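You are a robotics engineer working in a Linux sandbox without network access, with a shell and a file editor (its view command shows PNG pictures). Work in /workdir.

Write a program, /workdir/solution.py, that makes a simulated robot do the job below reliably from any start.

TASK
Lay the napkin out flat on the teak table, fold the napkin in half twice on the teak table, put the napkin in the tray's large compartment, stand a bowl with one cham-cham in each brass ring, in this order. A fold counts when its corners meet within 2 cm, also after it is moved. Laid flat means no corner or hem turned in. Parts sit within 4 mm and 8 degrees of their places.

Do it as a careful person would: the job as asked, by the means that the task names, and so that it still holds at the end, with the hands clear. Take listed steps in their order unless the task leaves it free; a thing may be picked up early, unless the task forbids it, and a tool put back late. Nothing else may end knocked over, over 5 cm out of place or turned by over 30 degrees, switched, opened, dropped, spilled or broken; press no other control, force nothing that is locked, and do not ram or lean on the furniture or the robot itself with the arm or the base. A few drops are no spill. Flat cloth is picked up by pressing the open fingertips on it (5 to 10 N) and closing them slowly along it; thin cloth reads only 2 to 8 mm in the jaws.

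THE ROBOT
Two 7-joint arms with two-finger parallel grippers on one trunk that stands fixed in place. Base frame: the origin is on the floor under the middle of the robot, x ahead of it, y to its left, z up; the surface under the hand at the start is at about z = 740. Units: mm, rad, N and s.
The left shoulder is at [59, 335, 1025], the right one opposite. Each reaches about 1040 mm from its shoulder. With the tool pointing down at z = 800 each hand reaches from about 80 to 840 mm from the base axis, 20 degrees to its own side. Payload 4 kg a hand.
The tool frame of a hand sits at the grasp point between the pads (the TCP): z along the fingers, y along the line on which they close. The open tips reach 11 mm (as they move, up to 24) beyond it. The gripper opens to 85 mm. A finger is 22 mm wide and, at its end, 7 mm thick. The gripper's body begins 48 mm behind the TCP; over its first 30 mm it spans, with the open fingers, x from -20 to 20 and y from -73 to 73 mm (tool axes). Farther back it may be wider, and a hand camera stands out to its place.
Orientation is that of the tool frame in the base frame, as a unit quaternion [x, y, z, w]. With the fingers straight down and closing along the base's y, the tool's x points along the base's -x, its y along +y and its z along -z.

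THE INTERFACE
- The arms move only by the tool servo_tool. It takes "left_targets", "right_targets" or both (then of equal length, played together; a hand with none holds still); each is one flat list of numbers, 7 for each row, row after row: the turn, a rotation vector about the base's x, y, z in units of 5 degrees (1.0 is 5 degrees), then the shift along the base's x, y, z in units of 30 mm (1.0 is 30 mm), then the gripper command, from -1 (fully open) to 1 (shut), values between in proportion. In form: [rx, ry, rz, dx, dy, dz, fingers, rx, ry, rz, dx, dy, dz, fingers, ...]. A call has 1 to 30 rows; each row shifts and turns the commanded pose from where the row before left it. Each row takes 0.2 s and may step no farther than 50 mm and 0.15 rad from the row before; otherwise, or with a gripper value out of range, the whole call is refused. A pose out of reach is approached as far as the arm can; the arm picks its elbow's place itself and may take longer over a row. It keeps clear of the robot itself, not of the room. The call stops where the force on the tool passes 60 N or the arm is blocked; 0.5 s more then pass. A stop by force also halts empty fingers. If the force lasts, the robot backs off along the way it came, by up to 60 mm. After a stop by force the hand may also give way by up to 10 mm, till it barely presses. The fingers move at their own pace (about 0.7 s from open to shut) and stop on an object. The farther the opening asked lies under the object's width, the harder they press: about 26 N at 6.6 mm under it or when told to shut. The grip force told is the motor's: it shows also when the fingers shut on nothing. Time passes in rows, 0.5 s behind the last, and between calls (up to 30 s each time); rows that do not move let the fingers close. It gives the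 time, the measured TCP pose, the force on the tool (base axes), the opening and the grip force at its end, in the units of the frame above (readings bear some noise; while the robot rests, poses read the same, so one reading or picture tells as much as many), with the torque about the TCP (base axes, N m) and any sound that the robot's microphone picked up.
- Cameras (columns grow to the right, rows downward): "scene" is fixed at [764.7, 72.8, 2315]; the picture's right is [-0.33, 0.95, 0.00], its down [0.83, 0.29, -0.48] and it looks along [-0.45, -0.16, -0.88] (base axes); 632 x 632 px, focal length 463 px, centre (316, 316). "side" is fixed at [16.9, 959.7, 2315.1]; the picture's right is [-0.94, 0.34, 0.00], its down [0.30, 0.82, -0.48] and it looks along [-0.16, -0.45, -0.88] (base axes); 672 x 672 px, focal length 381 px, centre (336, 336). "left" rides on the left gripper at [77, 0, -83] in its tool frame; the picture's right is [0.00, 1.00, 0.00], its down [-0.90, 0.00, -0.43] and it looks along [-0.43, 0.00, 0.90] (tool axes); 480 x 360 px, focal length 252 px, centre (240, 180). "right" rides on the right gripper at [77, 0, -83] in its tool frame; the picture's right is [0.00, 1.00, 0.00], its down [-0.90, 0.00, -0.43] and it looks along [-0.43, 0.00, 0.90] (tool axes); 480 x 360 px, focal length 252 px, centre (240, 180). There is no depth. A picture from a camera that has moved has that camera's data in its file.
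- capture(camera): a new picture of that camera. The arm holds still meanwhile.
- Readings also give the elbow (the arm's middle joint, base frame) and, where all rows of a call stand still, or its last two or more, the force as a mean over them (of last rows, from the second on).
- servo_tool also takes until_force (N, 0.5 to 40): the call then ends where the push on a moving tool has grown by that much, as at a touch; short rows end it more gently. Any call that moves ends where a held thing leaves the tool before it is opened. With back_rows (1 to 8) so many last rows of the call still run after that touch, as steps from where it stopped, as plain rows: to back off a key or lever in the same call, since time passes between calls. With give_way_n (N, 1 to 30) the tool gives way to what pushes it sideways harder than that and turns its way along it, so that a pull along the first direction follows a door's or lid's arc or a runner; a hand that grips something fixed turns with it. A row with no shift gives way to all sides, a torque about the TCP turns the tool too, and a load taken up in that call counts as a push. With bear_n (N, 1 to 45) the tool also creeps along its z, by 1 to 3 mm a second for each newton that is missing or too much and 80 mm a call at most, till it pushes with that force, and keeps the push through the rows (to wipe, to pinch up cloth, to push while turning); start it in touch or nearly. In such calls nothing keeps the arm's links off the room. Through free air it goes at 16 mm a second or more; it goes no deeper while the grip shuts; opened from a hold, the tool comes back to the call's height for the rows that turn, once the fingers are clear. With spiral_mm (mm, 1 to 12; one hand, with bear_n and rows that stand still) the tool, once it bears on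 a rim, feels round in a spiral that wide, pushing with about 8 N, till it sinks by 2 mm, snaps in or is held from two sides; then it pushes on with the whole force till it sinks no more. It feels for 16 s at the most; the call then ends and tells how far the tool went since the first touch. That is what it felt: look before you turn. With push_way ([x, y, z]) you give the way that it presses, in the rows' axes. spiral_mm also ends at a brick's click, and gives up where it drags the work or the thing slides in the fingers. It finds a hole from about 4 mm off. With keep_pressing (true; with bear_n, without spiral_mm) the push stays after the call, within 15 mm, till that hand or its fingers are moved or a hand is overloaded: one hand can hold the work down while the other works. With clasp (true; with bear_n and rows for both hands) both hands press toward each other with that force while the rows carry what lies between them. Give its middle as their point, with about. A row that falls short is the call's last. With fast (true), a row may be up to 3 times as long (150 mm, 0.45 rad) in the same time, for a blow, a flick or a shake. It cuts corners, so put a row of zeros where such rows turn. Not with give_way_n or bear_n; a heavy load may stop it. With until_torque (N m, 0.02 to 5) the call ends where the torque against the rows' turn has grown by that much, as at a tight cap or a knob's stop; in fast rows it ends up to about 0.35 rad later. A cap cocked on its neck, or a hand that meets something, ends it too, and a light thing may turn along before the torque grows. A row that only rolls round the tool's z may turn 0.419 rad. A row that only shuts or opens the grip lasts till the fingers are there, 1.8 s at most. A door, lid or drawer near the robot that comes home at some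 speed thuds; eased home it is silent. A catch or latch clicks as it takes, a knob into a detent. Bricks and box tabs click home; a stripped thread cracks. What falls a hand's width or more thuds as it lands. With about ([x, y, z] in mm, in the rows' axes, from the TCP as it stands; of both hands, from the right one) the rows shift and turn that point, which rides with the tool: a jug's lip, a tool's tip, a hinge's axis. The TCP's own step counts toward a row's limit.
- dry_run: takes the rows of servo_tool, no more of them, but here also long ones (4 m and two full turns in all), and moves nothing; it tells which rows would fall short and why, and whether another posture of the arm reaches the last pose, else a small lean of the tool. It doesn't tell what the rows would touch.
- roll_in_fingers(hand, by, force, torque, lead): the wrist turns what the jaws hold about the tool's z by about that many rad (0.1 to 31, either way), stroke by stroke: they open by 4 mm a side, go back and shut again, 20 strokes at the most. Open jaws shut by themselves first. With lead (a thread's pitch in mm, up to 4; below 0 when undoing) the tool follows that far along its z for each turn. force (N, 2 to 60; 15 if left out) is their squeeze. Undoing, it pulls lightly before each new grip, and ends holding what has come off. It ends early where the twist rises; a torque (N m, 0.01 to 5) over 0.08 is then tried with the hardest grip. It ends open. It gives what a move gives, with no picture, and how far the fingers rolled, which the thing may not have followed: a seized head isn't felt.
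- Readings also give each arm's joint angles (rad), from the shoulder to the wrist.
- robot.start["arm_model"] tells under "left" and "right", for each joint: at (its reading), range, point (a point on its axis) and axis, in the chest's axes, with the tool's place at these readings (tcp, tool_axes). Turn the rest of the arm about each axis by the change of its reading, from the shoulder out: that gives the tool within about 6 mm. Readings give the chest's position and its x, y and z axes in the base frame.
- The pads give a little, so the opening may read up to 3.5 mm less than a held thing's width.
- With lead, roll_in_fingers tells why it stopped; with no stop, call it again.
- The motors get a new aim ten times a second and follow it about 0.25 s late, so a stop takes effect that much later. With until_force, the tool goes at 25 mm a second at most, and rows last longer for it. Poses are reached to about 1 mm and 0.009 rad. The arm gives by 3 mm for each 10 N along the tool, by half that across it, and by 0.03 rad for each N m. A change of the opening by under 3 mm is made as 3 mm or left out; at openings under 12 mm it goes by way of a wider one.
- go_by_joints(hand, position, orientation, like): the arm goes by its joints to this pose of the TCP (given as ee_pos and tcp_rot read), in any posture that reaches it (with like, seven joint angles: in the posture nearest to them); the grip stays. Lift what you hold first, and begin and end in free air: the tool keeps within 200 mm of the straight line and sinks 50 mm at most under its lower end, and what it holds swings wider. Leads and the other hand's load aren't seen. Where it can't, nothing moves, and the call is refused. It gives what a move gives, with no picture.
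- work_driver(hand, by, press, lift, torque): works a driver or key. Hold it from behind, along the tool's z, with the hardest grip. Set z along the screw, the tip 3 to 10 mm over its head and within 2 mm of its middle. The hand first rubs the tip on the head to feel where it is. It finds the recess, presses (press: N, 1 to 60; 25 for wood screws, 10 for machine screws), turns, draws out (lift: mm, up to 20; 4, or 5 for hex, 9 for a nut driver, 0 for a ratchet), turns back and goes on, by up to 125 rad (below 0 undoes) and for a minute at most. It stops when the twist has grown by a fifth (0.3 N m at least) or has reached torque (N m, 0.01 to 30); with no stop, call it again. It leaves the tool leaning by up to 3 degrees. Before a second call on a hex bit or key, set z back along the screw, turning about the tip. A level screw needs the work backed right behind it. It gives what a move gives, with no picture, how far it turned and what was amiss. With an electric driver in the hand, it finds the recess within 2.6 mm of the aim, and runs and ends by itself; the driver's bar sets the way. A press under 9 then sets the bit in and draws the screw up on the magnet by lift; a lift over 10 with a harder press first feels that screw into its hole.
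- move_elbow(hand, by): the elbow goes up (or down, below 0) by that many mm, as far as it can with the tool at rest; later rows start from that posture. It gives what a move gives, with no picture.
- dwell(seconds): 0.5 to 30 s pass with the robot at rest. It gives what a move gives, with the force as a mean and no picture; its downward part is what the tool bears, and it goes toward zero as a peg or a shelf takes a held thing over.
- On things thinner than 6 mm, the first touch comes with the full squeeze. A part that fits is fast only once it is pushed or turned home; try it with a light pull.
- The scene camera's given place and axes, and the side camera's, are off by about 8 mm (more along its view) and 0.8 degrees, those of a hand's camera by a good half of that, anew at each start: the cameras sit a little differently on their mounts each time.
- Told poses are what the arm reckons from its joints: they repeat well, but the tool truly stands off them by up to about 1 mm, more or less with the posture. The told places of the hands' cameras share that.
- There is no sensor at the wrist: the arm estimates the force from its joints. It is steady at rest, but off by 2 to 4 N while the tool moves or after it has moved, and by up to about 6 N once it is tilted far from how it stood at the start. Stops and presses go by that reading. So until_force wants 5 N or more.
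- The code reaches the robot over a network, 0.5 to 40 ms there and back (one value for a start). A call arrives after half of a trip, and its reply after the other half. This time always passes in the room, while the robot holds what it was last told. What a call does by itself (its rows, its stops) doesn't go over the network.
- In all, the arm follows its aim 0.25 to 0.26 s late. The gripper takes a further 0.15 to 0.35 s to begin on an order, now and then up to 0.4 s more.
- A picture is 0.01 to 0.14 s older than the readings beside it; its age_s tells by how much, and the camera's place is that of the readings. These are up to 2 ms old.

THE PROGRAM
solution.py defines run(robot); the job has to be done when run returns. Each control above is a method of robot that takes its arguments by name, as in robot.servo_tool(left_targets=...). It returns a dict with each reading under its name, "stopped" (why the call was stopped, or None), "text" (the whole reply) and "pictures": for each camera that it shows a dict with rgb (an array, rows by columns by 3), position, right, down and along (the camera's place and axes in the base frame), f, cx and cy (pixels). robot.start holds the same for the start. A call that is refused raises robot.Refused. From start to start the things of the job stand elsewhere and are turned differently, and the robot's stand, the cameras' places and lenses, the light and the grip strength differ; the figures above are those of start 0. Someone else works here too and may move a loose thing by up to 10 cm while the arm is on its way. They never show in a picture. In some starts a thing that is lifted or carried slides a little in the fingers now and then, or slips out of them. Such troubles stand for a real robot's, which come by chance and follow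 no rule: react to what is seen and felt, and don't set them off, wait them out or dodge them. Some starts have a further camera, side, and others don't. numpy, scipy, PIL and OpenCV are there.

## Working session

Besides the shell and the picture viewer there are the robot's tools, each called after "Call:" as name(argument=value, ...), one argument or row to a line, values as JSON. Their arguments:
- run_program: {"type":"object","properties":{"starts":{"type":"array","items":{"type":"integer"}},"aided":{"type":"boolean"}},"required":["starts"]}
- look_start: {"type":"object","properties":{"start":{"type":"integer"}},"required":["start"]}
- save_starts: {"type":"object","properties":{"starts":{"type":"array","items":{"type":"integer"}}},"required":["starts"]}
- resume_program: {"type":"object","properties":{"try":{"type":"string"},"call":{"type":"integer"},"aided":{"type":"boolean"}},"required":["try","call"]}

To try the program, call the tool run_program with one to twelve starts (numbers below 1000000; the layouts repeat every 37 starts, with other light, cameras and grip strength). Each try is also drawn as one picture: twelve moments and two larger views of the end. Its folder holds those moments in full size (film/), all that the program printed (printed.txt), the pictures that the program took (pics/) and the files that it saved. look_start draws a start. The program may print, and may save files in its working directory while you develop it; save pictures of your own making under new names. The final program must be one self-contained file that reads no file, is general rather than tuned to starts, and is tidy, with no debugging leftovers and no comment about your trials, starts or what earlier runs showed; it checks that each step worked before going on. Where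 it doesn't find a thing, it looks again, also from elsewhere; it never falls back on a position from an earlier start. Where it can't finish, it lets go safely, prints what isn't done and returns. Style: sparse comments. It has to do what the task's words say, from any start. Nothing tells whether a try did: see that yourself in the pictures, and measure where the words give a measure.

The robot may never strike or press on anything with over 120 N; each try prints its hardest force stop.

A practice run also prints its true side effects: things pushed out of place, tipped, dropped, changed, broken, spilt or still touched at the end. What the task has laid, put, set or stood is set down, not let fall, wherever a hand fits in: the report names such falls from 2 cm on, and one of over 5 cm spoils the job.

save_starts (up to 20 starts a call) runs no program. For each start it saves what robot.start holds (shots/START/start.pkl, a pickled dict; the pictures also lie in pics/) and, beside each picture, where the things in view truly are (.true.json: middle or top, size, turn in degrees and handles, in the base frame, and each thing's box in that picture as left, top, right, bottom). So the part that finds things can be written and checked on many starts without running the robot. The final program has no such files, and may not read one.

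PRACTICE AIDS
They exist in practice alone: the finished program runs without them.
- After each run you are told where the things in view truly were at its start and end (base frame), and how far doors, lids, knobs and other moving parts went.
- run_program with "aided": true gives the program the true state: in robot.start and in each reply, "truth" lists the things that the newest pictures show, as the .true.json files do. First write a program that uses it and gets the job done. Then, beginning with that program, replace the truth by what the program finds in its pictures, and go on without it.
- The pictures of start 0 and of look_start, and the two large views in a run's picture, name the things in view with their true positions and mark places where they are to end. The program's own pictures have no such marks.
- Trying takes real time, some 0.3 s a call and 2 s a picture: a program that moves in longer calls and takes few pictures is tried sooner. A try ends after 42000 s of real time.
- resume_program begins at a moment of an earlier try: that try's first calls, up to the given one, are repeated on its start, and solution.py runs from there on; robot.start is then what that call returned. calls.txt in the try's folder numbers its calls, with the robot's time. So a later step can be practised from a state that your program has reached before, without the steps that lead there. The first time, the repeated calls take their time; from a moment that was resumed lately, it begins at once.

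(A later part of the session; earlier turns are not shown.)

```bash
cd /workdir; cat dev/p4.py
```

```text
# ---------------------------------------------------------------- the napkin

def raised(poses, by, width=None, **pace):
    return dict({hand: changed(p, z=p[2] + by, width=width) for hand, p in poses.items()}, **pace)


def lowest(p):
    """The pose, raised so that the lowest edge of the fingertips is at its height."""
    tilt = abs(tool_frame(p)[1].as_matrix()[2, :2])
    return changed(p, z=p[2] + tilt @ (FINGER / 2, p[6] / 2 + 7))


def upright(hand, p):
    """The pose, leaning further only so that neither fingertip rises above the other."""
    return lowest(leaned(hand, p, way(p[3]), 2 * max(0, int(20 - norm(p[4:6]) / 2))))


def first_possible(plan, options):
    for option in options[:-1]:
        with contextlib.suppress(Trouble):
            return plan(*option)
    return plan(*options[-1])


class Hold:
    """The hands that hold the napkin, moved as one."""

    def __init__(self, grips):
        self.centre = np.mean([p[:2] for p in grips.values()], 0)
        self.grips = {hand: changed(p, -self.centre) for hand, p in grips.items()}

    def but(self, wider=0.0, turn=0.0, splay=0.0, lean=(0, 0)):
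        """The same hold, with the hands farther apart, turned, leaning toward their own sides, or leaning alike."""
        spin = np.array([way(turn), way(turn + 90)])
        return Hold({hand: pose((p[:2] + wider * unit(p[:2])) @ spin, 0, p[3] + turn, 0, p[4:6] @ spin - (0, SIDE[hand] * splay) + lean)
                     for hand, p in self.grips.items()})

    def at(self, xy, height, width=0, step=30):
        leg = {'step': step}
        for hand, p in self.grips.items():
            p = changed(p, xy, CLOTH + height, width)
            p[3] = nearest(yaws(hand, p, p[3], 5), p[3])
            leg[hand] = lowest(leaned(hand, p))
            if height < 10:
                with contextlib.suppress(Trouble):
                    leg[hand] = upright(hand, p)
        return leg

    def laying(self, end, ahead, hanging, brush, low):
        """Legs that brush the hanging edge along the table, so that it trails, and lay the rest after it."""
        curve = ((0.85, hanging - 20), (0.62, 0.72 * hanging), (0.42, 0.54 * hanging), (0.26, 0.33 * hanging), (0.15, 0.15 * hanging))
        return [self.at(end - (0.85 * hanging + 15 + brush) * ahead, hanging + 14),
                *(self.at(end - (left * hanging + 15) * ahead, height, step=22) for left, height in curve),
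                self.at(end - 15 * ahead, low, step=14), self.at(end, low, step=9)]

    def tipping(self, end, ahead):
        """Legs that let a crease go and tip it over."""
        return [dict(self.at(end + 12 * ahead, 13, 24), rows=2), {}, {}, self.at(end + 43 * ahead, 14, 24, step=12),
                self.at(end + 43 * ahead, 60, 24)]

    def releasing(self, end, ahead, drag):
        """Legs that set the pinches down, draw the corners out of them, and slide on until the cloth behind is smooth."""
        wide = self.but(wider=26)
        return [self.at(end, -1.5, step=7), {}, *(self.but(wider=width / 2).at(end, -1.5, width) for width in range(7, 43, 7)), {}, {},
                wide.at(end, -1.5, 42, step=4), wide.at(end + drag * ahead, -1.5, 42, step=8), {}, wide.at(end + drag * ahead, 60, 42)]


def by_corners(half, hands=HANDS):
    return Hold({hand: pose((0, half * SIDE[hand]), 0, 180 * SIDE[hand], 0) for hand in hands})


class Folder:
    """Spreads, folds and stows the napkin."""

    SCOOP = (20, 32, 7, True)

    def __init__(self, scene, server):
        self.scene, self.arms, self.server = scene, scene.arms, server
        self.pushed, self.pulls, self.straight, self.misses, self.tosses = 0.0, 0, 0, 0, 0
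        self.folded, self.crease = False, way(180)

    @property
    def front(self):
        """Where the near hem of the flat napkin is to lie."""
        return max(self.scene.table[0, 0] + 35, min(300, self.scene.table[1, 0] - 470))

    def room(self, centre, radius):
        """How wide a lane a dish leaves for the napkin beside the tray."""
        beside = self.front - 40 - radius < centre[0] < self.front + NAPKIN + 60 + radius
        return centre[1] - radius - self.scene.tray[1, 1] if beside else np.inf

    @property
    def lane(self):
        return self.scene.tray[1, 1] + min(LANE + 25, *(self.room(*dish) for dish in self.scene.dishes())) / 2

    @property
    def middle(self):
        return np.array([self.front + NAPKIN / 2, self.lane])

    @property
    def compartment(self):
        low, high = self.scene.tray
        return np.array([high[0] - (high[1] - low[1]) / 2, (low[1] + high[1]) / 2])

    @property
    def rim(self):
        """The middle of the large compartment's rim on the lane's side."""
        return np.array([self.compartment[0], self.scene.tray[1, 1]])

    def clear_lane(self):
        """Tells whether anything had to be moved."""
        scene, moved = self.scene, False
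        for index, bowl in enumerate(scene.bowls):
            if self.room(bowl, BOWL_RADIUS) < LANE - 12:
                hand = nearer_hand(bowl + (0, 200))
                spot = scene.free_spot(bowl, [hand], bowl, scene.tray[1, 1] + LANE + 15 + BOWL_RADIUS)
                self.server.move_bowl(hand, index, spot)
                moved = True
        by = min(LANE - self.room(scene.plate, PLATE_RADIUS), 40 - self.pushed)
        if by > 12:
            self.server.push_plate(by)
            self.pushed, moved = self.pushed + by, True
        return moved

    def grip(self, hand, spot, yaw, width, lean=(0, 0)):
        """A pose with both fingertips on the cloth, clear of the dishes and the tray's walls."""
        tips = [spot + side * (width / 2 + 4) * way(yaw + 90) for side in (1, -1)]
        if not all(self.scene.free(tip, 11) for tip in tips) or not any(abs(turn - yaw) < 1 for turn in yaws(hand, spot, yaw, 360)):
            raise Trouble('the fingers have no room')
        p = pose(spot, CLOTH + self.scene.floor(spot) - TABLE, yaw, width, lean)
        return upright(hand, p) if width else lowest(leaned(hand, p, most=30))

    def hover(self, grips, splay=0):
        self.arms.travel({hand: leaned(hand, changed(grip, z=CLEAR) - (0, 0, 0, 0, 0, SIDE[hand] * splay, 0)) for hand, grip in grips.items()})

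    def below(self, hand, grip):
        return Plan([self.arms.look(hand, past_fingers=True)], CLOTH, grip, 70, 0.5)

    def centred(self, hand, grip):
        """The grip, shifted so that the stripe below the hand runs midway between the fingers."""
        return changed(grip, self.below(hand, grip).stripe(grip[:2], way(grip[3] + 90)) - grip[:2])

    def inset(self, hand, grip, *insets):
        """The grip, shifted so that it lies by these vectors inside the edges that its own camera sees."""
        plan = self.below(hand, grip)
        return changed(grip, sum(plan.edge(grip[:2] - inset, unit(inset)) + inset - grip[:2] for inset in insets))

    def press(self, grips, force):
        """Sets the fingertips on the cloth; gives the poses at which they bear with this force."""
        arms = self.arms
        pressed = {hand: changed(grip, z=grip[2] - 0.33 * force) for hand, grip in grips.items()}
        arms.move(raised(pressed, 28), rest=2)
        unloaded = {hand: arms.force(hand)[2] for hand in grips}
        arms.move(raised(pressed, 6, step=12), pressed, rest=2)
        for hand in grips:
            missing = force - (arms.force(hand)[2] - unloaded[hand])
            pressed[hand] = changed(pressed[hand], z=pressed[hand][2] - np.clip(0.3 * missing, -4, 2) * (abs(missing) > 2))
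        return pressed

    def pinch(self, grips, still=None, least=1.0):
        """Presses the open fingertips on the cloth and closes them along it. Still tells on which side a tip stays put."""
        arms, pressed = self.arms, self.press(grips, PRESS)
        opening = max(grip[6] for grip in grips.values())
        legs = [{hand: changed(p, done * opening / 2 * still[hand] if still else 0, width=(1 - done) * opening)
                 for hand, p in pressed.items()} for done in np.linspace(0, 1, int(opening / 6.5) + 1)]
        arms.move(*legs, rest=2)
        for eased in (0, 1, 2):
            if max(arms.width(hand) for hand in grips) > 3.2:
                arms.move(raised(legs[-1], eased), rest=2)
        with contextlib.suppress(Trouble):
            arms.move(raised(legs[-1], 8, step=8), rest=1)
        self.check_hold(grips, least)
        arms.move(raised(legs[-1], 25, step=9))

    def check_hold(self, hands, least=1.0):
        if min(map(self.arms.width, hands)) < least:
            raise Trouble('the fingers do not hold the cloth')

    def hems(self, cloth):
        """Pairs of tips for the two hands, those most like the ends of the near hem first. With each goes 1, or -1 for a far hem."""
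        pairs = []
        for (first, second), near in itertools.product(itertools.permutations(cloth.corners, 2), (1, -1)):
            chord, arc = first.place - second.place, near * (second.index - first.index) % len(cloth.outline)
            if 110 < norm(chord) < NAPKIN + 25 and chord[1] > 0.2 * norm(chord) and arc < 0.55 * len(cloth.outline):
                cost = abs(arc - NAPKIN) / 150 + 0.8 * (1 - unit(chord)[1]) + 0.001 * (first.place + second.place)[0] - 0.25 * near
                pairs.append((cost - first.likeness - second.likeness, {'left': first, 'right': second}, near))
        return [pair[1:] for pair in sorted(pairs, key=lambda pair: pair[0])]

    def corner_grip(self, hand, tip, yaw, near=1):
        """A pinch that closes along the hem from this tip toward the other hand."""
        side = heading(tip.inward) + 45 * SIDE[hand] * near
        spot = tip.place + 14 * way(side) + FIRST_STRIPE * way(side - 90 * SIDE[hand] * near)
        return self.grip(hand, spot + np.clip(0.4 * (70 - tip.angle), 0, 14) * tip.inward, yaw, PINCH)

    def corner_grips(self, tips, near=1):
        """Pinches for two tips, or None where the hands cannot make them."""
        square = heading(tips['left'].place - tips['right'].place) - 90
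        askew = {hand: wrapped(heading(near * tip.inward) + 45 * SIDE[hand] * near - square) for hand, tip in tips.items()}
        for most in (40, 25):
            with contextlib.suppress(Trouble):
                grips = {hand: self.corner_grip(hand, tip, square + np.clip(askew[hand], -most, most) + 180 * SIDE[hand], near)
                         for hand, tip in tips.items()}
                if (max(map(abs, askew.values())) < most + 20 and gap_between(*grips.values()) > 30
                        and max(map(foremost, grips.values())) < self.arms.wall):
                    return grips

    def pinch_corners(self, grips):
        self.hover(grips)
        self.pinch(grips, {hand: way(grip[3] + 90 * SIDE[hand]) for hand, grip in grips.items()})

    def pulling(self, tips):
        """Where shut fingers start and end that slide two tips apart, or None where the hands cannot do it."""
        scene, starts, ends = self.scene, {}, {}
        along = unit(unit(tips['left'].place - tips['right'].place) + (0, 0.5))
        half = (NAPKIN / 2 - 12) * along
        middle = (tips['left'].place + tips['right'].place) / 2 + 12 * left_of(along)
        middle = np.array([np.clip(middle[0], scene.table[0, 0] + 40 + abs(half[0]), self.front + 220),
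                           np.clip(middle[1], self.lane - 145 + half[1], self.lane + 145 - half[1])])
        with contextlib.suppress(Trouble):
            for hand, tip in tips.items():
                spots = [tip.place + depth * tip.inward for depth in (14, 24, 34, 44)]
                spot = next((spot for spot in spots if scene.free(spot, 16)), spots[0])
                turn = wrapped(heading(along) - 90 - 45 * SIDE[hand] - heading(tip.inward))
                end = middle + SIDE[hand] * half + spot - spots[0]
                yaw = nearest(yaws(hand, end, heading(tip.inward) + turn + 90, 180), 210 * SIDE[hand])
                starts[hand] = self.grip(hand, spot, nearest(yaws(hand, spot, yaw - turn, 5), yaw - turn), 0)
                ends[hand] = self.grip(hand, end, yaw, 0)
            if gap_between(*starts.values()) > 8:
                return starts, ends

    def pull_apart(self, starts, ends):
        self.hover(starts)
        pressed = self.press(starts, 6)
        ends = {hand: changed(ends[hand], z=ends[hand][2] + pressed[hand][2] - starts[hand][2]) for hand in HANDS}
        self.arms.move(pressed, dict(ends, step=9), {}, raised(ends, 30, step=15))

    def stretch(self, half, xy, height):
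        """Takes the hands apart until the cloth between them is just taut."""
        pulls = []
        while half < NAPKIN / 2 - 8:
            half += 4
            self.arms.move(by_corners(half).at(xy, height))
            self.check_hold(HANDS)
            pulls.append((self.arms.force('right')[1] - self.arms.force('left')[1]) / 2)
            tension = pulls[-1] - min(2.2, np.median(pulls[:-1] or [2.2]))
            if tension > 2.3:
                return by_corners(half + (0.6 - tension) / 1.2)
        return by_corners(half)

    def spreading(self, hold, turn, ahead, brush):
        """Legs that turn the hanging napkin and lay it out with its held hem leading."""
        end = self.middle + (NAPKIN / 2 - 34) * ahead
        start = end - (0.85 * HANGING + 15 + brush) * ahead
        if start[0] > self.arms.wall - 120:
            raise Trouble('the wall is too near')
        turned = [hold.but(turn=done * turn, splay=done * 14 * bool(turn)) for done in (0.33, 0.67, 1)]
        legs = [hold.at(self.middle + (k + 1) / 3 * (start - self.middle), NAPKIN + 10, step=22) for k, hold in enumerate(turned)]
        return [*legs, {'rows': 3}, *turned[-1].laying(end, ahead, HANGING, brush, 4), *turned[-1].releasing(end, ahead, 20)]

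    def scraping(self, hold, hand):
        """Legs that draw the corner below this hand out over the tray's rim, which catches it where it is turned under."""
        rim = self.scene.tray[1] - (156 + 22 * SIDE[hand], 0)
        turned = [hold.but(turn=-90 * done, splay=14 * done) for done in (0.33, 0.67, 1)]
        swing = [hold.at(self.middle + (k + 1) / 3 * (rim - (0, 115) - self.middle), NAPKIN + 10, step=22) for k, hold in enumerate(turned)]
        stroke = [turned[-1].at(rim + (0, ahead), HANGING - lower, step=20) for ahead, lower in ((-115, -14), (-40, 20), (50, 70), (200, 70))]
        return [*swing, *stroke, *(hold.at(self.middle, NAPKIN + 10, step=22) for hold in (*turned[::-1], hold))]

    def spread(self, grips, turn, near=1, tucked=None):
        """Hangs the napkin up by two tips and lays it out. Turned, it lies with a side hem toward the robot."""
        self.pinch_corners(grips)
        left, right = (self.arms.pose[hand][:2] for hand in HANDS)
        half, self.scene.napkin = np.clip(norm(left - right) / 2 - 6, 72, 93), self.middle
        self.arms.move(by_corners(half).at((0.35 * (left + right)[0] + 0.3 * self.middle[0], self.lane), 150),
                       by_corners(half).at(self.middle, NAPKIN + 20, step=36))
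        hold = self.stretch(half, self.middle, NAPKIN + 20)
        if tucked:
            with contextlib.suppress(Trouble):
                self.arms.move(*self.scraping(hold, tucked))
        ways = [(hold, side, -near * way(side), brush) for side in (turn, -turn) for brush in (170, 130, 90, 60)
                if brush <= {0: 170, -90: 130, 90: 90}[near * side]]
        self.arms.move(*first_possible(self.spreading, ways))

    def toss(self, cloth):
        """Takes the napkin by its best tip and draws it out, so that it lies in a new way."""
        options = []
        for tip, hand in itertools.product(cloth.corners, HANDS):
            for yaw in yaws(hand, tip.place, heading(tip.inward) + 225 * SIDE[hand], 360):
                with contextlib.suppress(Trouble):
                    options.append((abs(abs(yaw) - 180) / 900 - tip.likeness - tip.pattern, {hand: self.corner_grip(hand, tip, yaw)}))
        options = [grips for _, grips in sorted(options, key=lambda option: option[0])]
        for hand, yaw in itertools.product(HANDS, (180, 90)):
            with contextlib.suppress(Trouble):
                options.append({hand: self.grip(hand, cloth.centre, yaw * SIDE[hand], PINCH)})
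        if not options:
            raise Trouble('the napkin offers no place to pinch')
        grips = options[self.misses % len(options)]
        self.pinch_corners(grips)
        self.draw_out(*grips)

    def draw_out(self, hand):
        """Drags the napkin aslant by one tip, so that a hem from it trails toward the other hand."""
        hold, ahead = by_corners(0, [hand]), way(180 - 38 * SIDE[hand])
        end = np.array([self.front + 40, self.lane + 105 * SIDE[hand]])
        self.scene.napkin = self.middle + (50, 0)
        self.arms.move({OTHER[hand]: aside(OTHER[hand]), hand: leaned(hand, changed(self.arms.pose[hand], z=CLOTH + 250))})
        self.arms.move(*first_possible(hold.laying, [(end, ahead, hanging, 60, 4) for hanging in (330, 250, 170)]), *hold.releasing(end, ahead, 10))

    def let_go(self):
        """Lays down cloth that is still held up."""
        arms = self.arms
        hands = [hand for hand, p in arms.pose.items() if p[6] < 1 and arms.width(hand) > 0.6 and p[2] > CLOTH + 40]
        if len(hands) == 1:
            self.draw_out(*hands)
        elif hands:
            self.scene.napkin = self.middle
            hold = Hold(arms.pose)
            arms.move(hold.at(self.middle + (80, 0), arms.pose['left'][2] - CLOTH), hold.at(self.middle - (100, 0), 14))

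    def open_up(self, cloth):
        """Takes one step toward a flat napkin. A hem hangs straight below a true corner, and the next hang is by that hem."""
        stacked = self.folded and cloth.area < 0.33 * NAPKIN ** 2 and cloth.length() < 270
        for tips, near in self.hems(cloth)[self.misses:6] if self.misses < 3 and not stacked else ():
            grips, pull = self.corner_grips(tips, near), near > 0 and self.pulling(tips)
            chord = norm(tips['left'].place - tips['right'].place)
            heaped = cloth.area < 0.5 * NAPKIN ** 2 and chord < 280 and not self.folded
            if pull and self.pulls < (heaped if grips else 2 - self.folded):
                self.pulls += 1
                return self.pull_apart(*pull)
            if grips:
                clean = all(tip.clean for tip in tips.values()) or chord > 296 and min(tip.square for tip in tips.values()) > 0.65
                clean &= near > 0
                if clean and cloth.tucked() and self.straight < 3:
                    self.pulls, self.straight = 0, self.straight + 1
                    return self.spread(grips, 0, near, cloth.tucked())
                self.pulls, self.straight = 0, self.straight + 1 if clean and self.straight < 2 else 0
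                return self.spread(grips, 0 if self.straight else 90 * SIDE[max(HANDS, key=lambda hand: tips[hand].likeness)], near)
        self.pulls = 0
        self.toss(cloth)

    def attempt(self, step, cloth):
        """Takes a step, recovers if need be, and looks at what came of it."""
        try:
            step(cloth)
            self.misses = 0
        except Trouble as trouble:
            self.misses += 1
            recover(self, trouble)
        return self.scene.look_at_napkin()

    def lay_flat(self):
        self.scene.survey()
        cloth = self.scene.look_at_napkin(None if self.clear_lane() else self.scene.shots[-2:])
        for _ in range(16):
            off = cloth.centre - self.middle
            if cloth.lies_flat() and off[0] < 50 and abs(off[1]) < 40 and abs(cloth.skew()) < 20 and self.misses < 3:
                return cloth
            cloth = self.attempt(self.open_up, cloth)
            if self.clear_lane():
                cloth = self.scene.look_at_napkin()
        raise Trouble('the napkin does not lie flat')

    def fold_first(self, cloth):
        """Lifts the napkin by its middle, so that the halves hang together, and lays them down toward the tray."""
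        near_right, far_right, far_left, near_left = cloth.quadrangle()
        along, far = unit(far_right + far_left - near_right - near_left), nearer_hand(cloth.centre)
        spots = {OTHER[far]: (near_right + near_left) / 2 + 15 * along, far: (far_right + far_left) / 2 - 15 * along}
        lean = np.clip((spots[far][0] - 630) / 7, 0, 14) * along
        grips = {hand: self.grip(hand, spot, heading(along) + 180 * SIDE[hand], PINCH, lean) for hand, spot in spots.items()}
        self.hover(grips, splay=10)
        grips = {hand: self.centred(hand, grip) for hand, grip in grips.items()}
        hold, end = Hold(grips), np.array([max(self.front, 320) + NAPKIN / 2, self.rim[1] + 78])
        lift, hold = hold.but(splay=12).at(hold.centre, HALF_HANGING + 28, step=20), hold.but(turn=-heading(along), splay=12)
        start, *legs = hold.laying(end, way(-90), HALF_HANGING, 95, 13)
        self.pinch(grips)
        self.folded, self.scene.napkin = True, end + (0, 60)
        self.arms.move(lift, dict(raised({hand: start[hand] for hand in HANDS}, 14), step=20), {'rows': 4}, start, *legs)
        self.arms.move(*hold.tipping(end, way(-90)))

    def fold_second(self, cloth):
        """Takes the near end by both layers, turns it over onto the far end, and strokes the pinches open."""
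        near_right, far_right, far_left, near_left = cloth.quadrangle()
        along = unit(far_left - near_left)
        overhang = np.clip(cloth.margin(far_left - 30 * left_of(along), -along) - cloth.margin(near_left - 30 * left_of(along), along), 0, 12)
        insets = {'left': (-24 * left_of(along), (20.5 + overhang) * along), 'right': (26 * left_of(along), 20.5 * along)}
        grips = {hand: self.grip(hand, corner + sum(insets[hand]), heading(along) + 270 * SIDE[hand], 38, 9 * unit(insets[hand][0]))
                 for hand, corner in zip(HANDS, (near_left, near_right))}
        self.hover(grips)
        grips = {hand: self.inset(hand, grip, *insets[hand]) for hand, grip in grips.items()}
        hold, reach = Hold(grips), NAPKIN + 3 - 2 * PLEAT
        end = hold.centre + (19 + reach) * along
        arc = [hold.at(end - left * reach * along, height, step=step) for left, height, step in (
            (0.91, 50, 18), (0.74, 86, 18), (0.5, 104, 18), (0.28, 88, 18), (0.11, 52, 18), (0.03, 22, 12), (0, 8, 8))]
        hold = hold.but(lean=10 * along)
        stroke = [hold.at(end + ahead * along, height, 30, step) for ahead, height, step in ((12, 7, 8), (20, 4.5, 5), (64, 4.5, 6), (72, 50, 25))]
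        self.pinch(grips, dict.fromkeys(HANDS, along))
        self.crease, self.scene.napkin = left_of(along), cloth.centre + NAPKIN / 4 * along
        self.arms.move(*arc)
        self.arms.move(dict(stroke[0], rows=2), {}, {}, *stroke[1:])

    def smooth(self, cloth):
        """Wipes the top layer from the crease toward its free corner, with a touch that is barely felt at first."""
        corners, self.crease = cloth.square(self.crease)
        crease = self.crease
        across, stroke = HANDED * left_of(crease), 26 if inside(self.scene.tray, cloth.centre) else 42
        spot = corners[1] - 38 * crease + 80 * across
        hand = min(HANDS, key=lambda hand: norm(spot - SHOULDER[hand][:2]))
        start = self.grip(hand, spot, nearest(yaws(hand, spot, heading(across), 180), 180 * SIDE[hand]), 0, -12 * across)
        end = changed(start, stroke * across, z=start[2] + 0.8)
        self.hover({hand: start})
        self.arms.move(raised({hand: start}, 30), rest=2)
        self.arms.move(raised({hand: start}, 3, step=10), {}, {hand: end, 'step': 5}, raised({hand: end}, 30, step=15))

    def align(self, cloth):
        """Turns and slides the folded napkin under two fingertips, until its second crease faces the compartment."""
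        corners, crease = cloth.square(self.crease)
        spot, end = corners.mean(0), self.rim + (0, 125)
        turn = wrapped(90 - 90 * HANDED - heading(crease))
        hand = min(HANDS, key=lambda hand: max(norm(place - SHOULDER[hand][:2]) for place in (spot, end)))
        yaw = nearest(yaws(hand, spot, heading(crease) + 45 * HANDED, 90), 160 * SIDE[hand] - turn / 2)
        start, stop = self.grip(hand, spot, yaw, 70), self.grip(hand, end, yaw + turn, 70)
        self.hover({hand: start})
        pressed = self.press({hand: start}, 5)[hand]
        path = [self.grip(hand, spot + done * (end - spot), yaw + done * turn, 70) for done in np.linspace(0, 1, 9)]
        self.scene.napkin, self.crease = end, way(heading(crease) + turn)
        self.arms.move(*({hand: changed(p, z=p[2] + pressed[2] - start[2]), 'step': 10} for p in path), rest=1)
        with contextlib.suppress(Trouble):
            self.arms.move(raised({hand: stop}, 30, step=15))

    def stow(self, cloth, off=-8):
        """Takes hold of the second crease and draws the napkin over the rim into the large compartment."""
        corners = cloth.square(self.crease)[0]
        crease = unit(corners[1] - corners[0])
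        across = HANDED * left_of(crease)
        inner, width, lean, pressing = self.SCOOP
        spot, end = corners[:2].mean(0) + off * crease + (inner - width / 2) * across, self.compartment + (off * HANDED, -76)
        hand = min(HANDS, key=lambda hand: max(norm(place - SHOULDER[hand][:2]) for place in (spot, end)))
        grip = self.grip(hand, spot, heading(across) - 90 + 180 * SIDE[hand], width) + (0, 0, 0.5, 0, *(lean * across), 0)
        self.hover({hand: grip})
        grip = self.inset(hand, grip, (inner - width / 2) * across)
        if pressing:
            self.pinch({hand: grip}, {hand: across})
        else:
            grip = changed(grip, z=TABLE + 5.5)
            shut = changed(grip, width / 2 * across, width=0)
            self.arms.move(raised({hand: grip}, 28), rest=2)
            self.arms.move({hand: grip, 'step': 10}, {}, {hand: shut, 'rows': 5}, rest=3)
            self.check_hold([hand])
            self.arms.move(raised({hand: shut}, 22, step=9))
        hold, self.scene.napkin, self.crease = by_corners(0, [hand]), self.compartment, HANDED * way(0)
        self.arms.move(hold.at((end[0], self.scene.tray[1, 1]), 42, step=12), hold.at(end + (0, 40), 36, step=16), hold.at(end, 14, step=10))
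        self.arms.move(dict(hold.at(end, 14, 24), rows=2), {}, {}, hold.at(end - (0, 8), 22, 24, step=8),
                       hold.at(end - (0, 22), 28, 24, step=8), hold.at(end - (0, 22), 70, 24))

    def stowed(self, cloth):
        return cloth.quartered() and abs(cloth.outline - self.compartment).max() < 108

    def advance(self, step, cloth, before, after):
        """Repeats a step for as long as it leaves the napkin as it was."""
        for _ in range(3):
            cloth = self.attempt(step, cloth)
            if after(cloth):
                return cloth
            if not before(cloth):
                break
        raise Trouble('the napkin does not lie as it should')

    def tidy(self, cloth):
        """Smooths the top layer until it reaches the corners below."""
        for done in range(4):
            if cloth.shortfall(self.crease) < 7 + done or not cloth.quartered():
                break
            cloth = self.attempt(self.smooth, cloth)
        return cloth

    def fold_and_stow(self):
        cloth = self.advance(self.fold_first, self.lay_flat(), Cloth.lies_flat, Cloth.halved)
        cloth = self.advance(self.fold_second, cloth, Cloth.halved, Cloth.quartered)
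        cloth = self.tidy(self.attempt(self.align, cloth))
        cloth = self.advance(self.stow, cloth, lambda cloth: cloth.quartered() and not inside(self.scene.tray, cloth.centre), self.stowed)
        self.tidy(cloth)


def recover(folder, trouble):
    """Sets down what the hands hold and opens them."""
    print('Trying again:', trouble)
    arms = folder.arms
    for step in (folder.server.put_back, folder.let_go):
        with contextlib.suppress(Trouble):
            step()
    for hand in HANDS:
        with contextlib.suppress(Trouble):
            p = arms.pose[hand]
            if p[6] < OPEN:
                arms.move({hand: changed(p, z=p[2] + 3, width=min(OPEN, max(p[6], arms.width(hand) + 12, 34))), 'rows': 2}, rest=2)


def run(robot):
    scene = Scene(Arms(robot))
    server = Server(scene)
    folder = Folder(scene, server)
    for job, tries, name in ((folder.fold_and_stow, TRIES, 'the napkin is not folded twice and in the tray'),
                             (server.serve, 8, 'the bowls are not in the rings with a cham-cham each')):
        for _ in range(tries):
            try:
                job()
                break
            except Trouble as trouble:
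                recover(folder, trouble)
        else:
            print('Not done:', name)
    with contextlib.suppress(Trouble):
        scene.arms.travel({})
```

```bash
cd /workdir; cat dev/p1.py
```

```text
"""Lay out and fold the napkin, put it in the tray, and serve two bowls of cham-cham."""
import contextlib
import itertools

import cv2
import numpy as np
from scipy import ndimage
from scipy.optimize import minimize
from scipy.spatial.transform import Rotation

TABLE, TABLE_SIZE = 740.0, np.array([580.0, 955.0])
NAPKIN, FIRST_STRIPE = 310.0, 31.0
TRAY_FLOOR, TRAY_RIM, TRAY_SIZE = TABLE + 4, TABLE + 18, (310.0, 210.0)
RING_TOP, RING_INNER, RING_OUTER = TABLE + 8, 36.0, 41.0
BOWL_RADIUS, BOWL_HEIGHT = 37.5, 28.0
PLATE_RADIUS, PLATE_RIM, PLATE_FLOOR = 70.0, TABLE + 16, TABLE + 5
SWEET_LENGTH, SWEET_WIDTH, SWEET_HEIGHT = 46.0, 24.0, 20.0

HANDS = ('left', 'right')
SIDE = {'left': 1, 'right': -1}
OTHER = {'left': 'right', 'right': 'left'}
SHOULDER = {hand: np.array([59.0, 335.0 * side, 1025.0]) for hand, side in SIDE.items()}
CAMERA_AT = np.array([77.0, 0.0, -83.0])
CAMERA_AXES = np.array([[0, 1, 0], [-0.9027, 0, -0.4302], [-0.4302, 0, 0.9027]])
UPPER_ARM, FOREARM, WRIST = 420.8, 314.4, 309.5
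DOWN = Rotation.from_quat([0, 1, 0, 0])
OPEN = 85.0
CLEAR, CARRY = TABLE + 100, 38.0
CLOTH, LANE = TABLE + 1.4, 355.0
FINGER, PINCH, PRESS = 22.0, 46.0, 7.5
HANGING, HALF_HANGING, PLEAT = 256.0, 136.0, 39.0
TRIES = 4
HANDED = -1


class Trouble(Exception):
    """A step did not work out."""


def norm(v):
    return float(np.linalg.norm(v))


def unit(v):
    return np.asarray(v, float) / (norm(v) + 1e-9)


def heading(v):
    return float(np.degrees(np.arctan2(v[1], v[0])))


def way(degrees):
    return np.array([np.cos(np.radians(degrees)), np.sin(np.radians(degrees))])


def wrapped(degrees):
    return (degrees + 180) % 360 - 180


def left_of(v):
    return np.array([-v[1], v[0]])


# ---------------------------------------------------------------- pictures

def mount_offset(picture):
    """Shift (mm) and roll (rad) of a hand camera on its mount, from the edges of the open pads."""
    edges = [((11, 44, 6), (11, 44, -23.5), (0, 1, 0), 2), ((11, 49.2, -2), (11, 49.2, -23.5), (0, -1, 0), 2),
             ((11, 45, -25.5), (11, 48.2, -25.5), (0, 0, 1), 2), ((11, 43, 8.7), (11, 44, 8.7), (0, 0, 1), 0),
             ((-11, 42.5, 4), (-11, 42.5, -20), (-1, 0, 0), 0), ((7, 42.5, 11.8), (-6, 42.5, 11.8), (0, 0, 1), 0)]
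    pairs, channels = [], []
    for (start, end, brighter, channel), side in itertools.product(edges, (1, -1)):
        line = np.linspace(start, end, 8)
        pairs.append(np.stack([line + 0.5 * np.array(brighter), line - 0.5 * np.array(brighter)]) * (1, side, 1))
        channels += [channel] * 8
    points = (np.concatenate(pairs, 1) - CAMERA_AT) @ CAMERA_AXES.T
    root = np.sqrt(picture['rgb'].astype(np.float32))

    def contrast(image, guesses, enough):
        seen = points - guesses[:, None, None, :3]
        u, v = np.moveaxis(seen[..., :2] / seen[..., 2:] * picture['f'], -1, 0)
        roll = guesses[:, 3, None, None] / 200
        where = [picture['cy'] - 0.5 + v + roll * u, picture['cx'] - 0.5 + u - roll * v, np.broadcast_to(channels, u.shape)]
        level = ndimage.map_coordinates(image, where, order=1)
        return np.tanh((level[:, 0] - level[:, 1]) / enough).mean(1)

    grid = np.mgrid[-11:12, -11:12, -18:19:2, 0:1].reshape(4, -1).T.astype(float)
    likely = -0.004 * ((grid[:, :3] / (3, 3, 6)) ** 2).sum(1)
    best = grid[np.argmax(contrast(cv2.GaussianBlur(root, (0, 0), 1.5), grid, 0.5) + likely)]
    fine = cv2.GaussianBlur(root, (0, 0), 0.8)
    best = minimize(lambda guess: -contrast(fine, guess[None], 20)[0], best, method='Nelder-Mead',
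                    options={'initial_simplex': np.vstack([best, best + np.eye(4)]), 'xatol': 0.03, 'fatol': 5e-5}).x
    return best[:3] - (0, 0, 1), best[3] / 200


class Shot:
    """A picture from a hand camera, with the mount's offset taken out."""

    def __init__(self, picture, offset, past_fingers=False):
        axes = np.array([picture['right'], picture['down'], picture['along']], float)
        self.rgb = picture['rgb'].astype(np.float32)
        self.centre = np.array(picture['position']) + offset[0] @ axes
        self.axes = Rotation.from_rotvec([0, 0, offset[1]]).as_matrix() @ axes
        self.f, self.cx, self.cy = picture['f'], picture['cx'], picture['cy']
        self.past_fingers = past_fingers

    def sample(self, points):
        """The colours at these points, and which of them are in view and clear of the open fingers."""
        seen = (points - self.centre) @ self.axes.T
        u, v = np.moveaxis(seen[..., :2] / np.maximum(seen[..., 2:], 1) * self.f, -1, 0)
        inside = (abs(u) < self.cx - 2) & (abs(v) < self.cy - 2)
        clear = (v < 25 + 0.5 * np.maximum(abs(u) - 135, 0)) | ((abs(u) < 64) & (v < 130)) | self.past_fingers
        colours = cv2.remap(self.rgb, (u + self.cx - 0.5).astype(np.float32), (v + self.cy - 0.5).astype(np.float32),
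                            cv2.INTER_CUBIC)
        return np.maximum(colours, 0), inside & clear


class Plan:
    """The level z seen from straight above, put together from shots. Rows run along x, columns along y."""

    def __init__(self, shots, z, centre, half, scale):
        size = np.broadcast_to(2 * np.asarray(half) / scale, 2).astype(int)
        self.shots, self.scale, self.origin = shots, scale, np.asarray(centre[:2], float) - half
        self.xy = self.origin + scale * np.moveaxis(np.mgrid[:size[0], :size[1]], 0, -1)
        points = np.dstack([self.xy, np.full(size, z)])
        self.rgb, best = np.zeros((*size, 3), np.float32), np.zeros(size)
        for shot in shots:
            colours, clear = shot.sample(points)
            shared = clear & (best > 0)
            pale = shared & np.all([rgb.min(-1) > 0.5 * rgb.max(-1) + 10 for rgb in (colours, self.rgb)], 0)
            shared = pale if pale.sum() * scale ** 2 > 6000 else shared
            if shared.sum() > 500:
                colours *= np.median((self.rgb[shared] + 4) / (colours[shared] + 4), 0)
            steepness = clear * (shot.centre[2] - z) / np.linalg.norm(points - shot.centre, axis=-1)
            self.rgb[steepness > best] = colours[steepness > best]
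            best = np.maximum(best, steepness)
        self.seen = best > 0
        level = np.log(self.blur(self.rgb, 1.0) + 4)
        self.red, self.yellow, self.light = level[..., 0] - level[..., 1], level[..., 1] - level[..., 2], level[..., 1]
        self.woody = np.minimum(self.red, self.yellow)
        self.teal = self.seen & (self.red < -0.3)
        self.cream = np.clip((self.yellow - self.red) / 0.2, 0, 1.2) * (self.red < 0.36) * ~self.teal
        self.brass = self.seen * np.clip((self.yellow - np.maximum(self.red, 0) - 0.1) / 0.3, 0, 1)

    def blur(self, image, mm):
        return cv2.GaussianBlur(image.astype(np.float32), (0, 0), mm / self.scale)

    def disc(self, mm):
        width = 2 * max(1, round(mm / self.scale)) + 1
        return cv2.getStructuringElement(cv2.MORPH_ELLIPSE, (width, width))

    def shape(self, mask, operation, mm):
        return cv2.morphologyEx(mask.astype(np.uint8), operation, self.disc(mm)) > 0

    def within(self, centre, radius):
        return np.linalg.norm(self.xy - centre, axis=-1) < radius

    def at(self, image, points):
        index = (np.asarray(points) - self.origin) / self.scale
        return ndimage.map_coordinates(image.astype(np.float32), np.moveaxis(index, -1, 0), order=1)

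    def peaks(self, score, least, apart):
        found, score = [], score.copy()
        while score.max() > least:
            index = np.unravel_index(np.argmax(score), score.shape)
            found.append(self.xy[index])
            score[self.within(self.xy[index], apart)] = least
        return found

    def ovals(self, length, width, headings=(0,), fill=None):
        """For each heading and centre, how well an oval with these half axes runs along edges and encloses the fill."""
        root = self.blur(np.sqrt(self.rgb), max(0.8, 0.7 * self.scale))
        gx, gy = (np.gradient(root, axis=axis) for axis in (0, 1))
        gain = self.shape(self.seen, cv2.MORPH_ERODE, 3 * self.scale) / ((gx ** 2 + gy ** 2).sum(-1) + 0.25)
        edges = ((gx + 1j * gy) ** 2).sum(-1) * gain
        reach = int(length / self.scale) + 6
        grid = self.scale * np.moveaxis(np.mgrid[-reach:reach + 1, -reach:reach + 1], 0, -1)
        scores = []
        for along in map(way, headings):
            level = np.linalg.norm(grid @ np.array([along / length, left_of(along) / width]).T, axis=-1)
            normal = np.gradient(level, axis=0) + 1j * np.gradient(level, axis=1) + 1e-9
            outside = (level - 1) / abs(normal)
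            band = np.exp(-0.5 * outside ** 2)
            turn = band * (normal / abs(normal)) ** 2 / band.sum()
            scores.append(correlate(edges.real, turn.real) + correlate(edges.imag, turn.imag))
            if fill is not None:
                inner, outer = outside < 0, (outside > 0) & (outside < 5)
                scores[-1] += correlate(fill, inner / inner.sum() - outer / outer.sum())
        return np.array(scores)

    def stripe(self, point, across):
        """The middle of the napkin's stripe that runs past a point, or the point itself where none shows."""
        offsets = np.arange(-28, 28, 0.25)
        band = point + offsets[:, None, None] * across + np.outer(np.arange(-9, 10), left_of(across))
        profile = np.median(self.at(self.red - self.yellow, band), 1)
        profile = (ndimage.gaussian_filter1d(profile, 10) - ndimage.gaussian_filter1d(profile, 32)) * (abs(offsets) < 20)
        return point + offsets[np.argmax(profile)] * across * (profile.max() > 0.015)

    def edge(self, point, inward):
        """Where the wood gives way to the napkin on a line through a point."""
        offsets = np.arange(-24, 24, 0.25)
        band = point + offsets[:, None, None] * inward + np.outer(np.arange(-7, 8), left_of(inward))
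        rise = -ndimage.gaussian_filter1d(np.median(self.at(self.woody, band), 1), 5, order=1) * (abs(offsets) < 16)
        return point + offsets[np.argmax(rise)] * inward * (rise.max() > 0.002)

    def share(self, mask, radius):
        """For each centre, the share of a disc that the mask covers."""
        return correlate(mask & self.seen, self.disc(radius) / self.disc(radius).sum())


def correlate(image, kernel):
    return cv2.filter2D(image.astype(np.float32), -1, kernel, borderType=cv2.BORDER_CONSTANT)


def largest(mask, weight=None):
    labels, count = ndimage.label(mask)
    if not count:
        return mask
    return labels == 1 + np.argmax(ndimage.sum(mask if weight is None else weight, labels, range(1, count + 1)))


def find_table(plan):
    """Lower and upper corner of the teak top: the box of its size that holds the most light wood."""
    wood = plan.seen & (plan.woody > 0.2)
    if wood.sum() * plan.scale ** 2 < 40000:
        return None
    wood &= plan.light > np.percentile(plan.light[wood], 70) - 0.65
    wood &= plan.woody > 0.5 * np.median(plan.woody[wood])
    score = ndimage.uniform_filter(wood - 0.3 * plan.seen, np.round(TABLE_SIZE / plan.scale).astype(int), mode='constant')
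    return plan.xy[score > score.max() - 0.001].mean(0) + np.outer((-0.5, 0.5), TABLE_SIZE)


def find_tray(plan, allowed):
    """Lower and upper corner of the tray's rim. Its floor may be white with glare, so the walls have to do."""
    walls = plan.shape(plan.seen & allowed & (plan.red < -0.25), cv2.MORPH_OPEN, 1.5)
    tray = walls & largest(plan.shape(walls, cv2.MORPH_DILATE, 9))
    if not tray.any() or abs(np.ptp(plan.xy[tray], axis=0) - TRAY_SIZE).max() > 18:
        return None
    return np.array([plan.xy[tray].min(0), plan.xy[tray].max(0)])


def find_rings(plan):
    reach = int((RING_OUTER + 6) / plan.scale)
    radius = plan.scale * np.hypot(*np.mgrid[-reach:reach + 1, -reach:reach + 1])
    ring = (radius > RING_INNER) & (radius < RING_OUTER)
    around = (abs(radius - RING_INNER + 3) < 2) | (abs(radius - RING_OUTER - 3) < 2)
    score = correlate(plan.blur(plan.brass, 0.8), ring / ring.sum() - around / around.sum())
    return plan.peaks(score, 0.25, 2 * RING_OUTER)


def find_dishes(plan, radius, allowed=True):
    """Centres of round grey or white dishes, the clearest first. An empty ring in glare is none."""
    grey = plan.share((plan.red < 0.3) & ~plan.teal & (plan.light > 3), radius - 4)
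    around = plan.share(plan.brass > 0.5, 45) - 0.44 * plan.share(plan.brass > 0.5, 30)
    wood, sweet = plan.share(plan.red > 0.3, radius + 25), plan.share(plan.cream > 0.5, 18)
    return [centre for centre in plan.peaks(plan.ovals(radius, radius)[0] * (grey > 0.4) * allowed, 0.4, 1.7 * radius)
            if plan.at(grey, [centre]) > 0.6 and plan.at((around < 0.1) | (wood > 0.3) | (sweet > 0.3), [centre])]


def find_sweets(plan, allowed=True):
    """Centre and heading of each cham-cham, the clearest first."""
    headings = np.arange(0, 180, 6)
    scores = plan.ovals(SWEET_LENGTH / 2, SWEET_WIDTH / 2, headings, plan.cream)
    best = scores.max(0) * (plan.share(plan.cream > 0.4, 8) > 0.7) * allowed
    return [(centre, headings[np.argmax([plan.at(score, [centre])[0] for score in scores])])
            for centre in plan.peaks(best, 0.85, SWEET_WIDTH - 2)]


class Corner:
    """A tip of the napkin's outline: its place, the ways its two edges leave it, and how like a true corner it is."""

    def __init__(self, index, place, ahead, back):
        self.index, self.place, self.ahead, self.back = index, place, ahead, back
        self.inward = unit(left_of(ahead) - left_of(back))
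        self.angle = float(np.degrees(np.arccos(np.clip(ahead @ back, -1, 1))))
        self.square = self.pattern = 0.0

    @property
    def clean(self):
        return self.square > 0.7 and self.pattern > 0.64

    @property
    def likeness(self):
        return self.square + max(self.pattern, 0)


class Cloth:
    """The napkin as it lies in a plan."""

    def __init__(self, plan, allowed):
        self.plan = plan
        pale = plan.seen & allowed & (plan.red > -0.2) & (plan.light > 2.6)
        pink = plan.red - plan.yellow
        stripes = pale & (pink > 0.03) & (plan.woody < 0.35)
        weight = pale & (plan.red > -0.05) & (pink > -0.3)
        pink = np.maximum(pink - plan.blur(pink * weight, 9) / (plan.blur(weight, 9) + 1e-3), 0) * weight
        stripes &= plan.blur(pink, 1.3) > 0.09
        core = largest(plan.shape(pale & (plan.woody < 0.3), cv2.MORPH_OPEN, 4), stripes)
        if (core & stripes).sum() * plan.scale ** 2 < 300:
            raise Trouble('the napkin is not in view')
        around = plan.shape(stripes & core, cv2.MORPH_DILATE, 5)
        white = np.median(plan.woody[around])
        self.mask = self.grow(around & (plan.woody < white + 0.07) & (plan.red > white - 0.1), ~pale, white)
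        self.pink = plan.blur(np.minimum(pink, 0.14) * self.mask, 1.5)
        self.area = self.mask.sum() * plan.scale ** 2
        self.centre = plan.xy[self.mask].mean(0)
        self.whole = not (plan.shape(self.mask, cv2.MORPH_DILATE, 4) & ~np.pad(plan.seen[1:-1, 1:-1], 1)).any()
        self.outline = self.trace()
        self.corners = self.find_corners()

    def grow(self, seeds, barred, white):
        """Floods from the stripes and from plain wood and tray, so that glare beside the cloth is left out."""
        plan = self.plan
        plain = (plan.woody > white + 0.23) | (plan.red < white - 0.2)
        markers = np.where(barred | plan.shape(plain, cv2.MORPH_ERODE, 2), 1, 2 * seeds)
        relief = np.dstack([250 * plan.woody + 60, 70 * np.log(plan.blur(plan.rgb[..., 2], 1) + 4) - 150, 0 * plan.woody])
        flooded = cv2.watershed(np.clip(relief, 0, 255).astype(np.uint8), markers.astype(np.int32))
        mask = plan.blur(np.select([flooded == 2, flooded < 0], [1, 0.5]), 1.2) > 0.5
        return ndimage.binary_fill_holes(largest(plan.shape(mask, cv2.MORPH_OPEN, 2), seeds))

    def trace(self):
        """The outline, counterclockwise, a point for each millimetre."""
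        contour = max(cv2.findContours(self.mask.astype(np.uint8), cv2.RETR_EXTERNAL, cv2.CHAIN_APPROX_NONE)[0], key=len)
        points = self.plan.origin + self.plan.scale * contour[:, 0, ::-1]
        if cv2.contourArea(points.astype(np.float32), oriented=True) < 0:
            points = points[::-1]
        points = ndimage.gaussian_filter1d(points, 1.0, axis=0, mode='wrap')
        run = np.r_[0, np.cumsum(np.linalg.norm(np.diff(points, axis=0), axis=1))]
        return np.column_stack([np.interp(np.arange(0, run[-1]), run, column) for column in points.T])

    def find_corners(self):
        outline = self.outline
        ahead, back = np.roll(outline, -14, 0) - outline, np.roll(outline, 14, 0) - outline
        inner = np.degrees(np.arctan2(back[:, 1], back[:, 0]) - np.arctan2(ahead[:, 1], ahead[:, 0])) % 360
        tips = list(np.flatnonzero((inner < 140) & (inner == ndimage.minimum_filter1d(inner, 25, mode='wrap'))))
        for farthest in np.argmax(outline @ way(np.arange(45, 360, 90)), 0):
            if all(norm(outline[farthest] - outline[tip]) > 40 for tip in tips):
                tips.append(farthest)
        corners = []
        for index in tips:
            arms = [np.take(outline, index + sign * np.arange(5, 26), 0, mode='wrap') for sign in (1, -1)]
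            ways = [unit(arm[10:].mean(0) - arm[:11].mean(0)) for arm in arms]
            normals = np.array([left_of(w) for w in ways])
            place = np.linalg.lstsq(normals, [n @ arm.mean(0) for n, arm in zip(normals, arms)], rcond=None)[0]
            corner = Corner(index, place if norm(place - outline[index]) < 7 else outline[index], *ways)
            self.judge(corner)
            corners.append(corner)
        return corners

    def judge(self, corner):
        """Compares the outline with a right angle, and the stripes with those of a true corner."""
        sides = np.array([way(heading(corner.inward) + turn) for turn in (-45, 45)])
        grid = np.moveaxis(np.mgrid[-13:28:2, -13:28:2], 0, -1)
        cloth, quadrant = self.plan.at(self.mask, corner.place + grid @ sides), (grid > 0).all(-1)
        weight = np.exp(-np.linalg.norm(grid, axis=-1) / 15)
        corner.square = 1 - (weight * abs(cloth - quadrant)).sum() / (weight * quadrant).sum()
        sides = np.array([way(heading(corner.inward) + turn * np.clip(corner.angle, 76, 104)) for turn in (-0.5, 0.5)])
        grid = np.moveaxis(np.mgrid[4:52:2, 4:52:2], 0, -1)
        seen = (self.plan.at(self.pink, corner.place + grid @ sides) + 1e-6 * grid[..., 0]).ravel()
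        corner.pattern = max(np.corrcoef(seen, np.exp(-0.5 * ((grid - stripes) / 4) ** 2).sum(-1).ravel())[0, 1]
                             for stripes in itertools.product(FIRST_STRIPE + np.array([-4, -1, 2, 5]), repeat=2))

    def quadrangle(self):
        """The corners near right, far right, far left and near left, by lines fitted to the sides."""
        box = cv2.boxPoints(cv2.minAreaRect(self.outline.astype(np.float32)))
        if cv2.contourArea(box, oriented=True) < 0:
            box = box[::-1]
        box = np.roll(box, -np.argmax((np.roll(box, -1, 0) - box)[:, 0] / np.linalg.norm(np.roll(box, -1, 0) - box, axis=1)), 0)
        sides = np.roll(box, -1, 0) - box
        gaps = np.array([(self.outline - start) @ left_of(unit(side)) for start, side in zip(box, sides)])
        lines = []
        for k in range(4):
            points = self.outline[np.argmin(gaps, 0) == k]
            line = cv2.fitLine(points.astype(np.float32), cv2.DIST_HUBER, 0, 0.01, 0.01).ravel()
            lines.append((left_of(line[:2]), left_of(line[:2]) @ line[2:]))
        return np.array([np.linalg.lstsq([lines[k - 1][0], lines[k][0]], [lines[k - 1][1], lines[k][1]], rcond=None)[0]
                         for k in range(4)])

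    def measures(self, short, long, spare):
        """Whether the napkin fills a rectangle of this size and stands out by no more than so much."""
        sides = np.sort(cv2.minAreaRect(self.outline.astype(np.float32))[1]) - (short, long)
        return self.whole and sides.min() > -10 and sides.max() < spare and self.area > 0.92 * short * long

    def length(self):
        return 2 * cv2.minEnclosingCircle(self.outline.astype(np.float32))[1]

    def halved(self):
        return self.measures(NAPKIN / 2, NAPKIN, 21)

    def quartered(self):
        return self.measures(NAPKIN / 2, NAPKIN / 2, 30)

    def square(self, roughly):
        """For the twice folded napkin: its corners from its old centre along the second crease and on, and the way of that crease."""
        corners = self.quadrangle()[::HANDED]
        corners = np.roll(corners, -np.argmax([unit(corners[k - 3] - corners[k]) @ roughly for k in range(4)]), 0)
        return corners, unit(corners[1:3].sum(0) - corners[::3].sum(0))

    def shortfall(self, roughly):
        """How far the layers below stand out beyond the top layer's free corner, which its crossing stripes give away."""
        corners, crease = self.square(roughly)
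        sides = np.array([crease, HANDED * left_of(crease)])
        crossings = corners[2] + np.moveaxis(np.mgrid[-66:-12, -72:-12], 0, -1).reshape(-1, 2) @ sides
        guesses = []
        for turn in range(-15, 10, 3):
            ways = way(heading(crease) + HANDED * (turn + np.array([0, 90]))).T
            arms = [self.plan.at(self.pink, crossings[:, None] + np.outer(np.arange(-50, 24, 2), w)).mean(1) for w in ways]
            score = arms[0] * arms[1]
            guesses.append((score.max(), *(crossings[np.argmax(score)] + FIRST_STRIPE * ways.sum(0))))
        beyond = (self.outline - max(guesses)[1:]) @ sides.T
        return norm([np.max(beyond[abs(beyond[:, 1 - k]) < 28, k], initial=0) for k in (0, 1)])

    def margin(self, point, inward):
        """How far the top layer's first stripe lies inside the outline."""
        edge = self.plan.edge(point, inward)
        return norm(self.plan.stripe(edge + (FIRST_STRIPE + 6) * inward, inward) - edge)

    def skew(self):
        corners = self.quadrangle()
        return heading(corners[1:3].sum(0) - corners[::3].sum(0))

    def tucked(self):
        """The side on which a far corner of the spread napkin is turned in, if any."""
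        gaps = [np.linalg.norm(self.outline - corner, axis=1).min() for corner in self.quadrangle()[1:3]]
        if self.area > 0.98 * NAPKIN ** 2 and 11 < max(gaps) < 30:
            return 'right' if gaps[0] > gaps[1] else 'left'

    def lies_flat(self):
        tips = [min(self.corners, key=lambda tip: norm(tip.place - corner)) for corner in self.quadrangle()]
        sides = np.array([norm(tips[k].place - tips[k - 1].place) for k in range(4)])
        diagonals = [norm(tips[k].place - tips[k + 2].place) for k in range(2)]
        return (self.whole and self.area > 0.98 * NAPKIN ** 2 and abs(sides - NAPKIN - 1).max() < 15
                and np.ptp(diagonals) < 26 and all(tip.square > 0.68 and tip.pattern > 0.55 for tip in tips))
```

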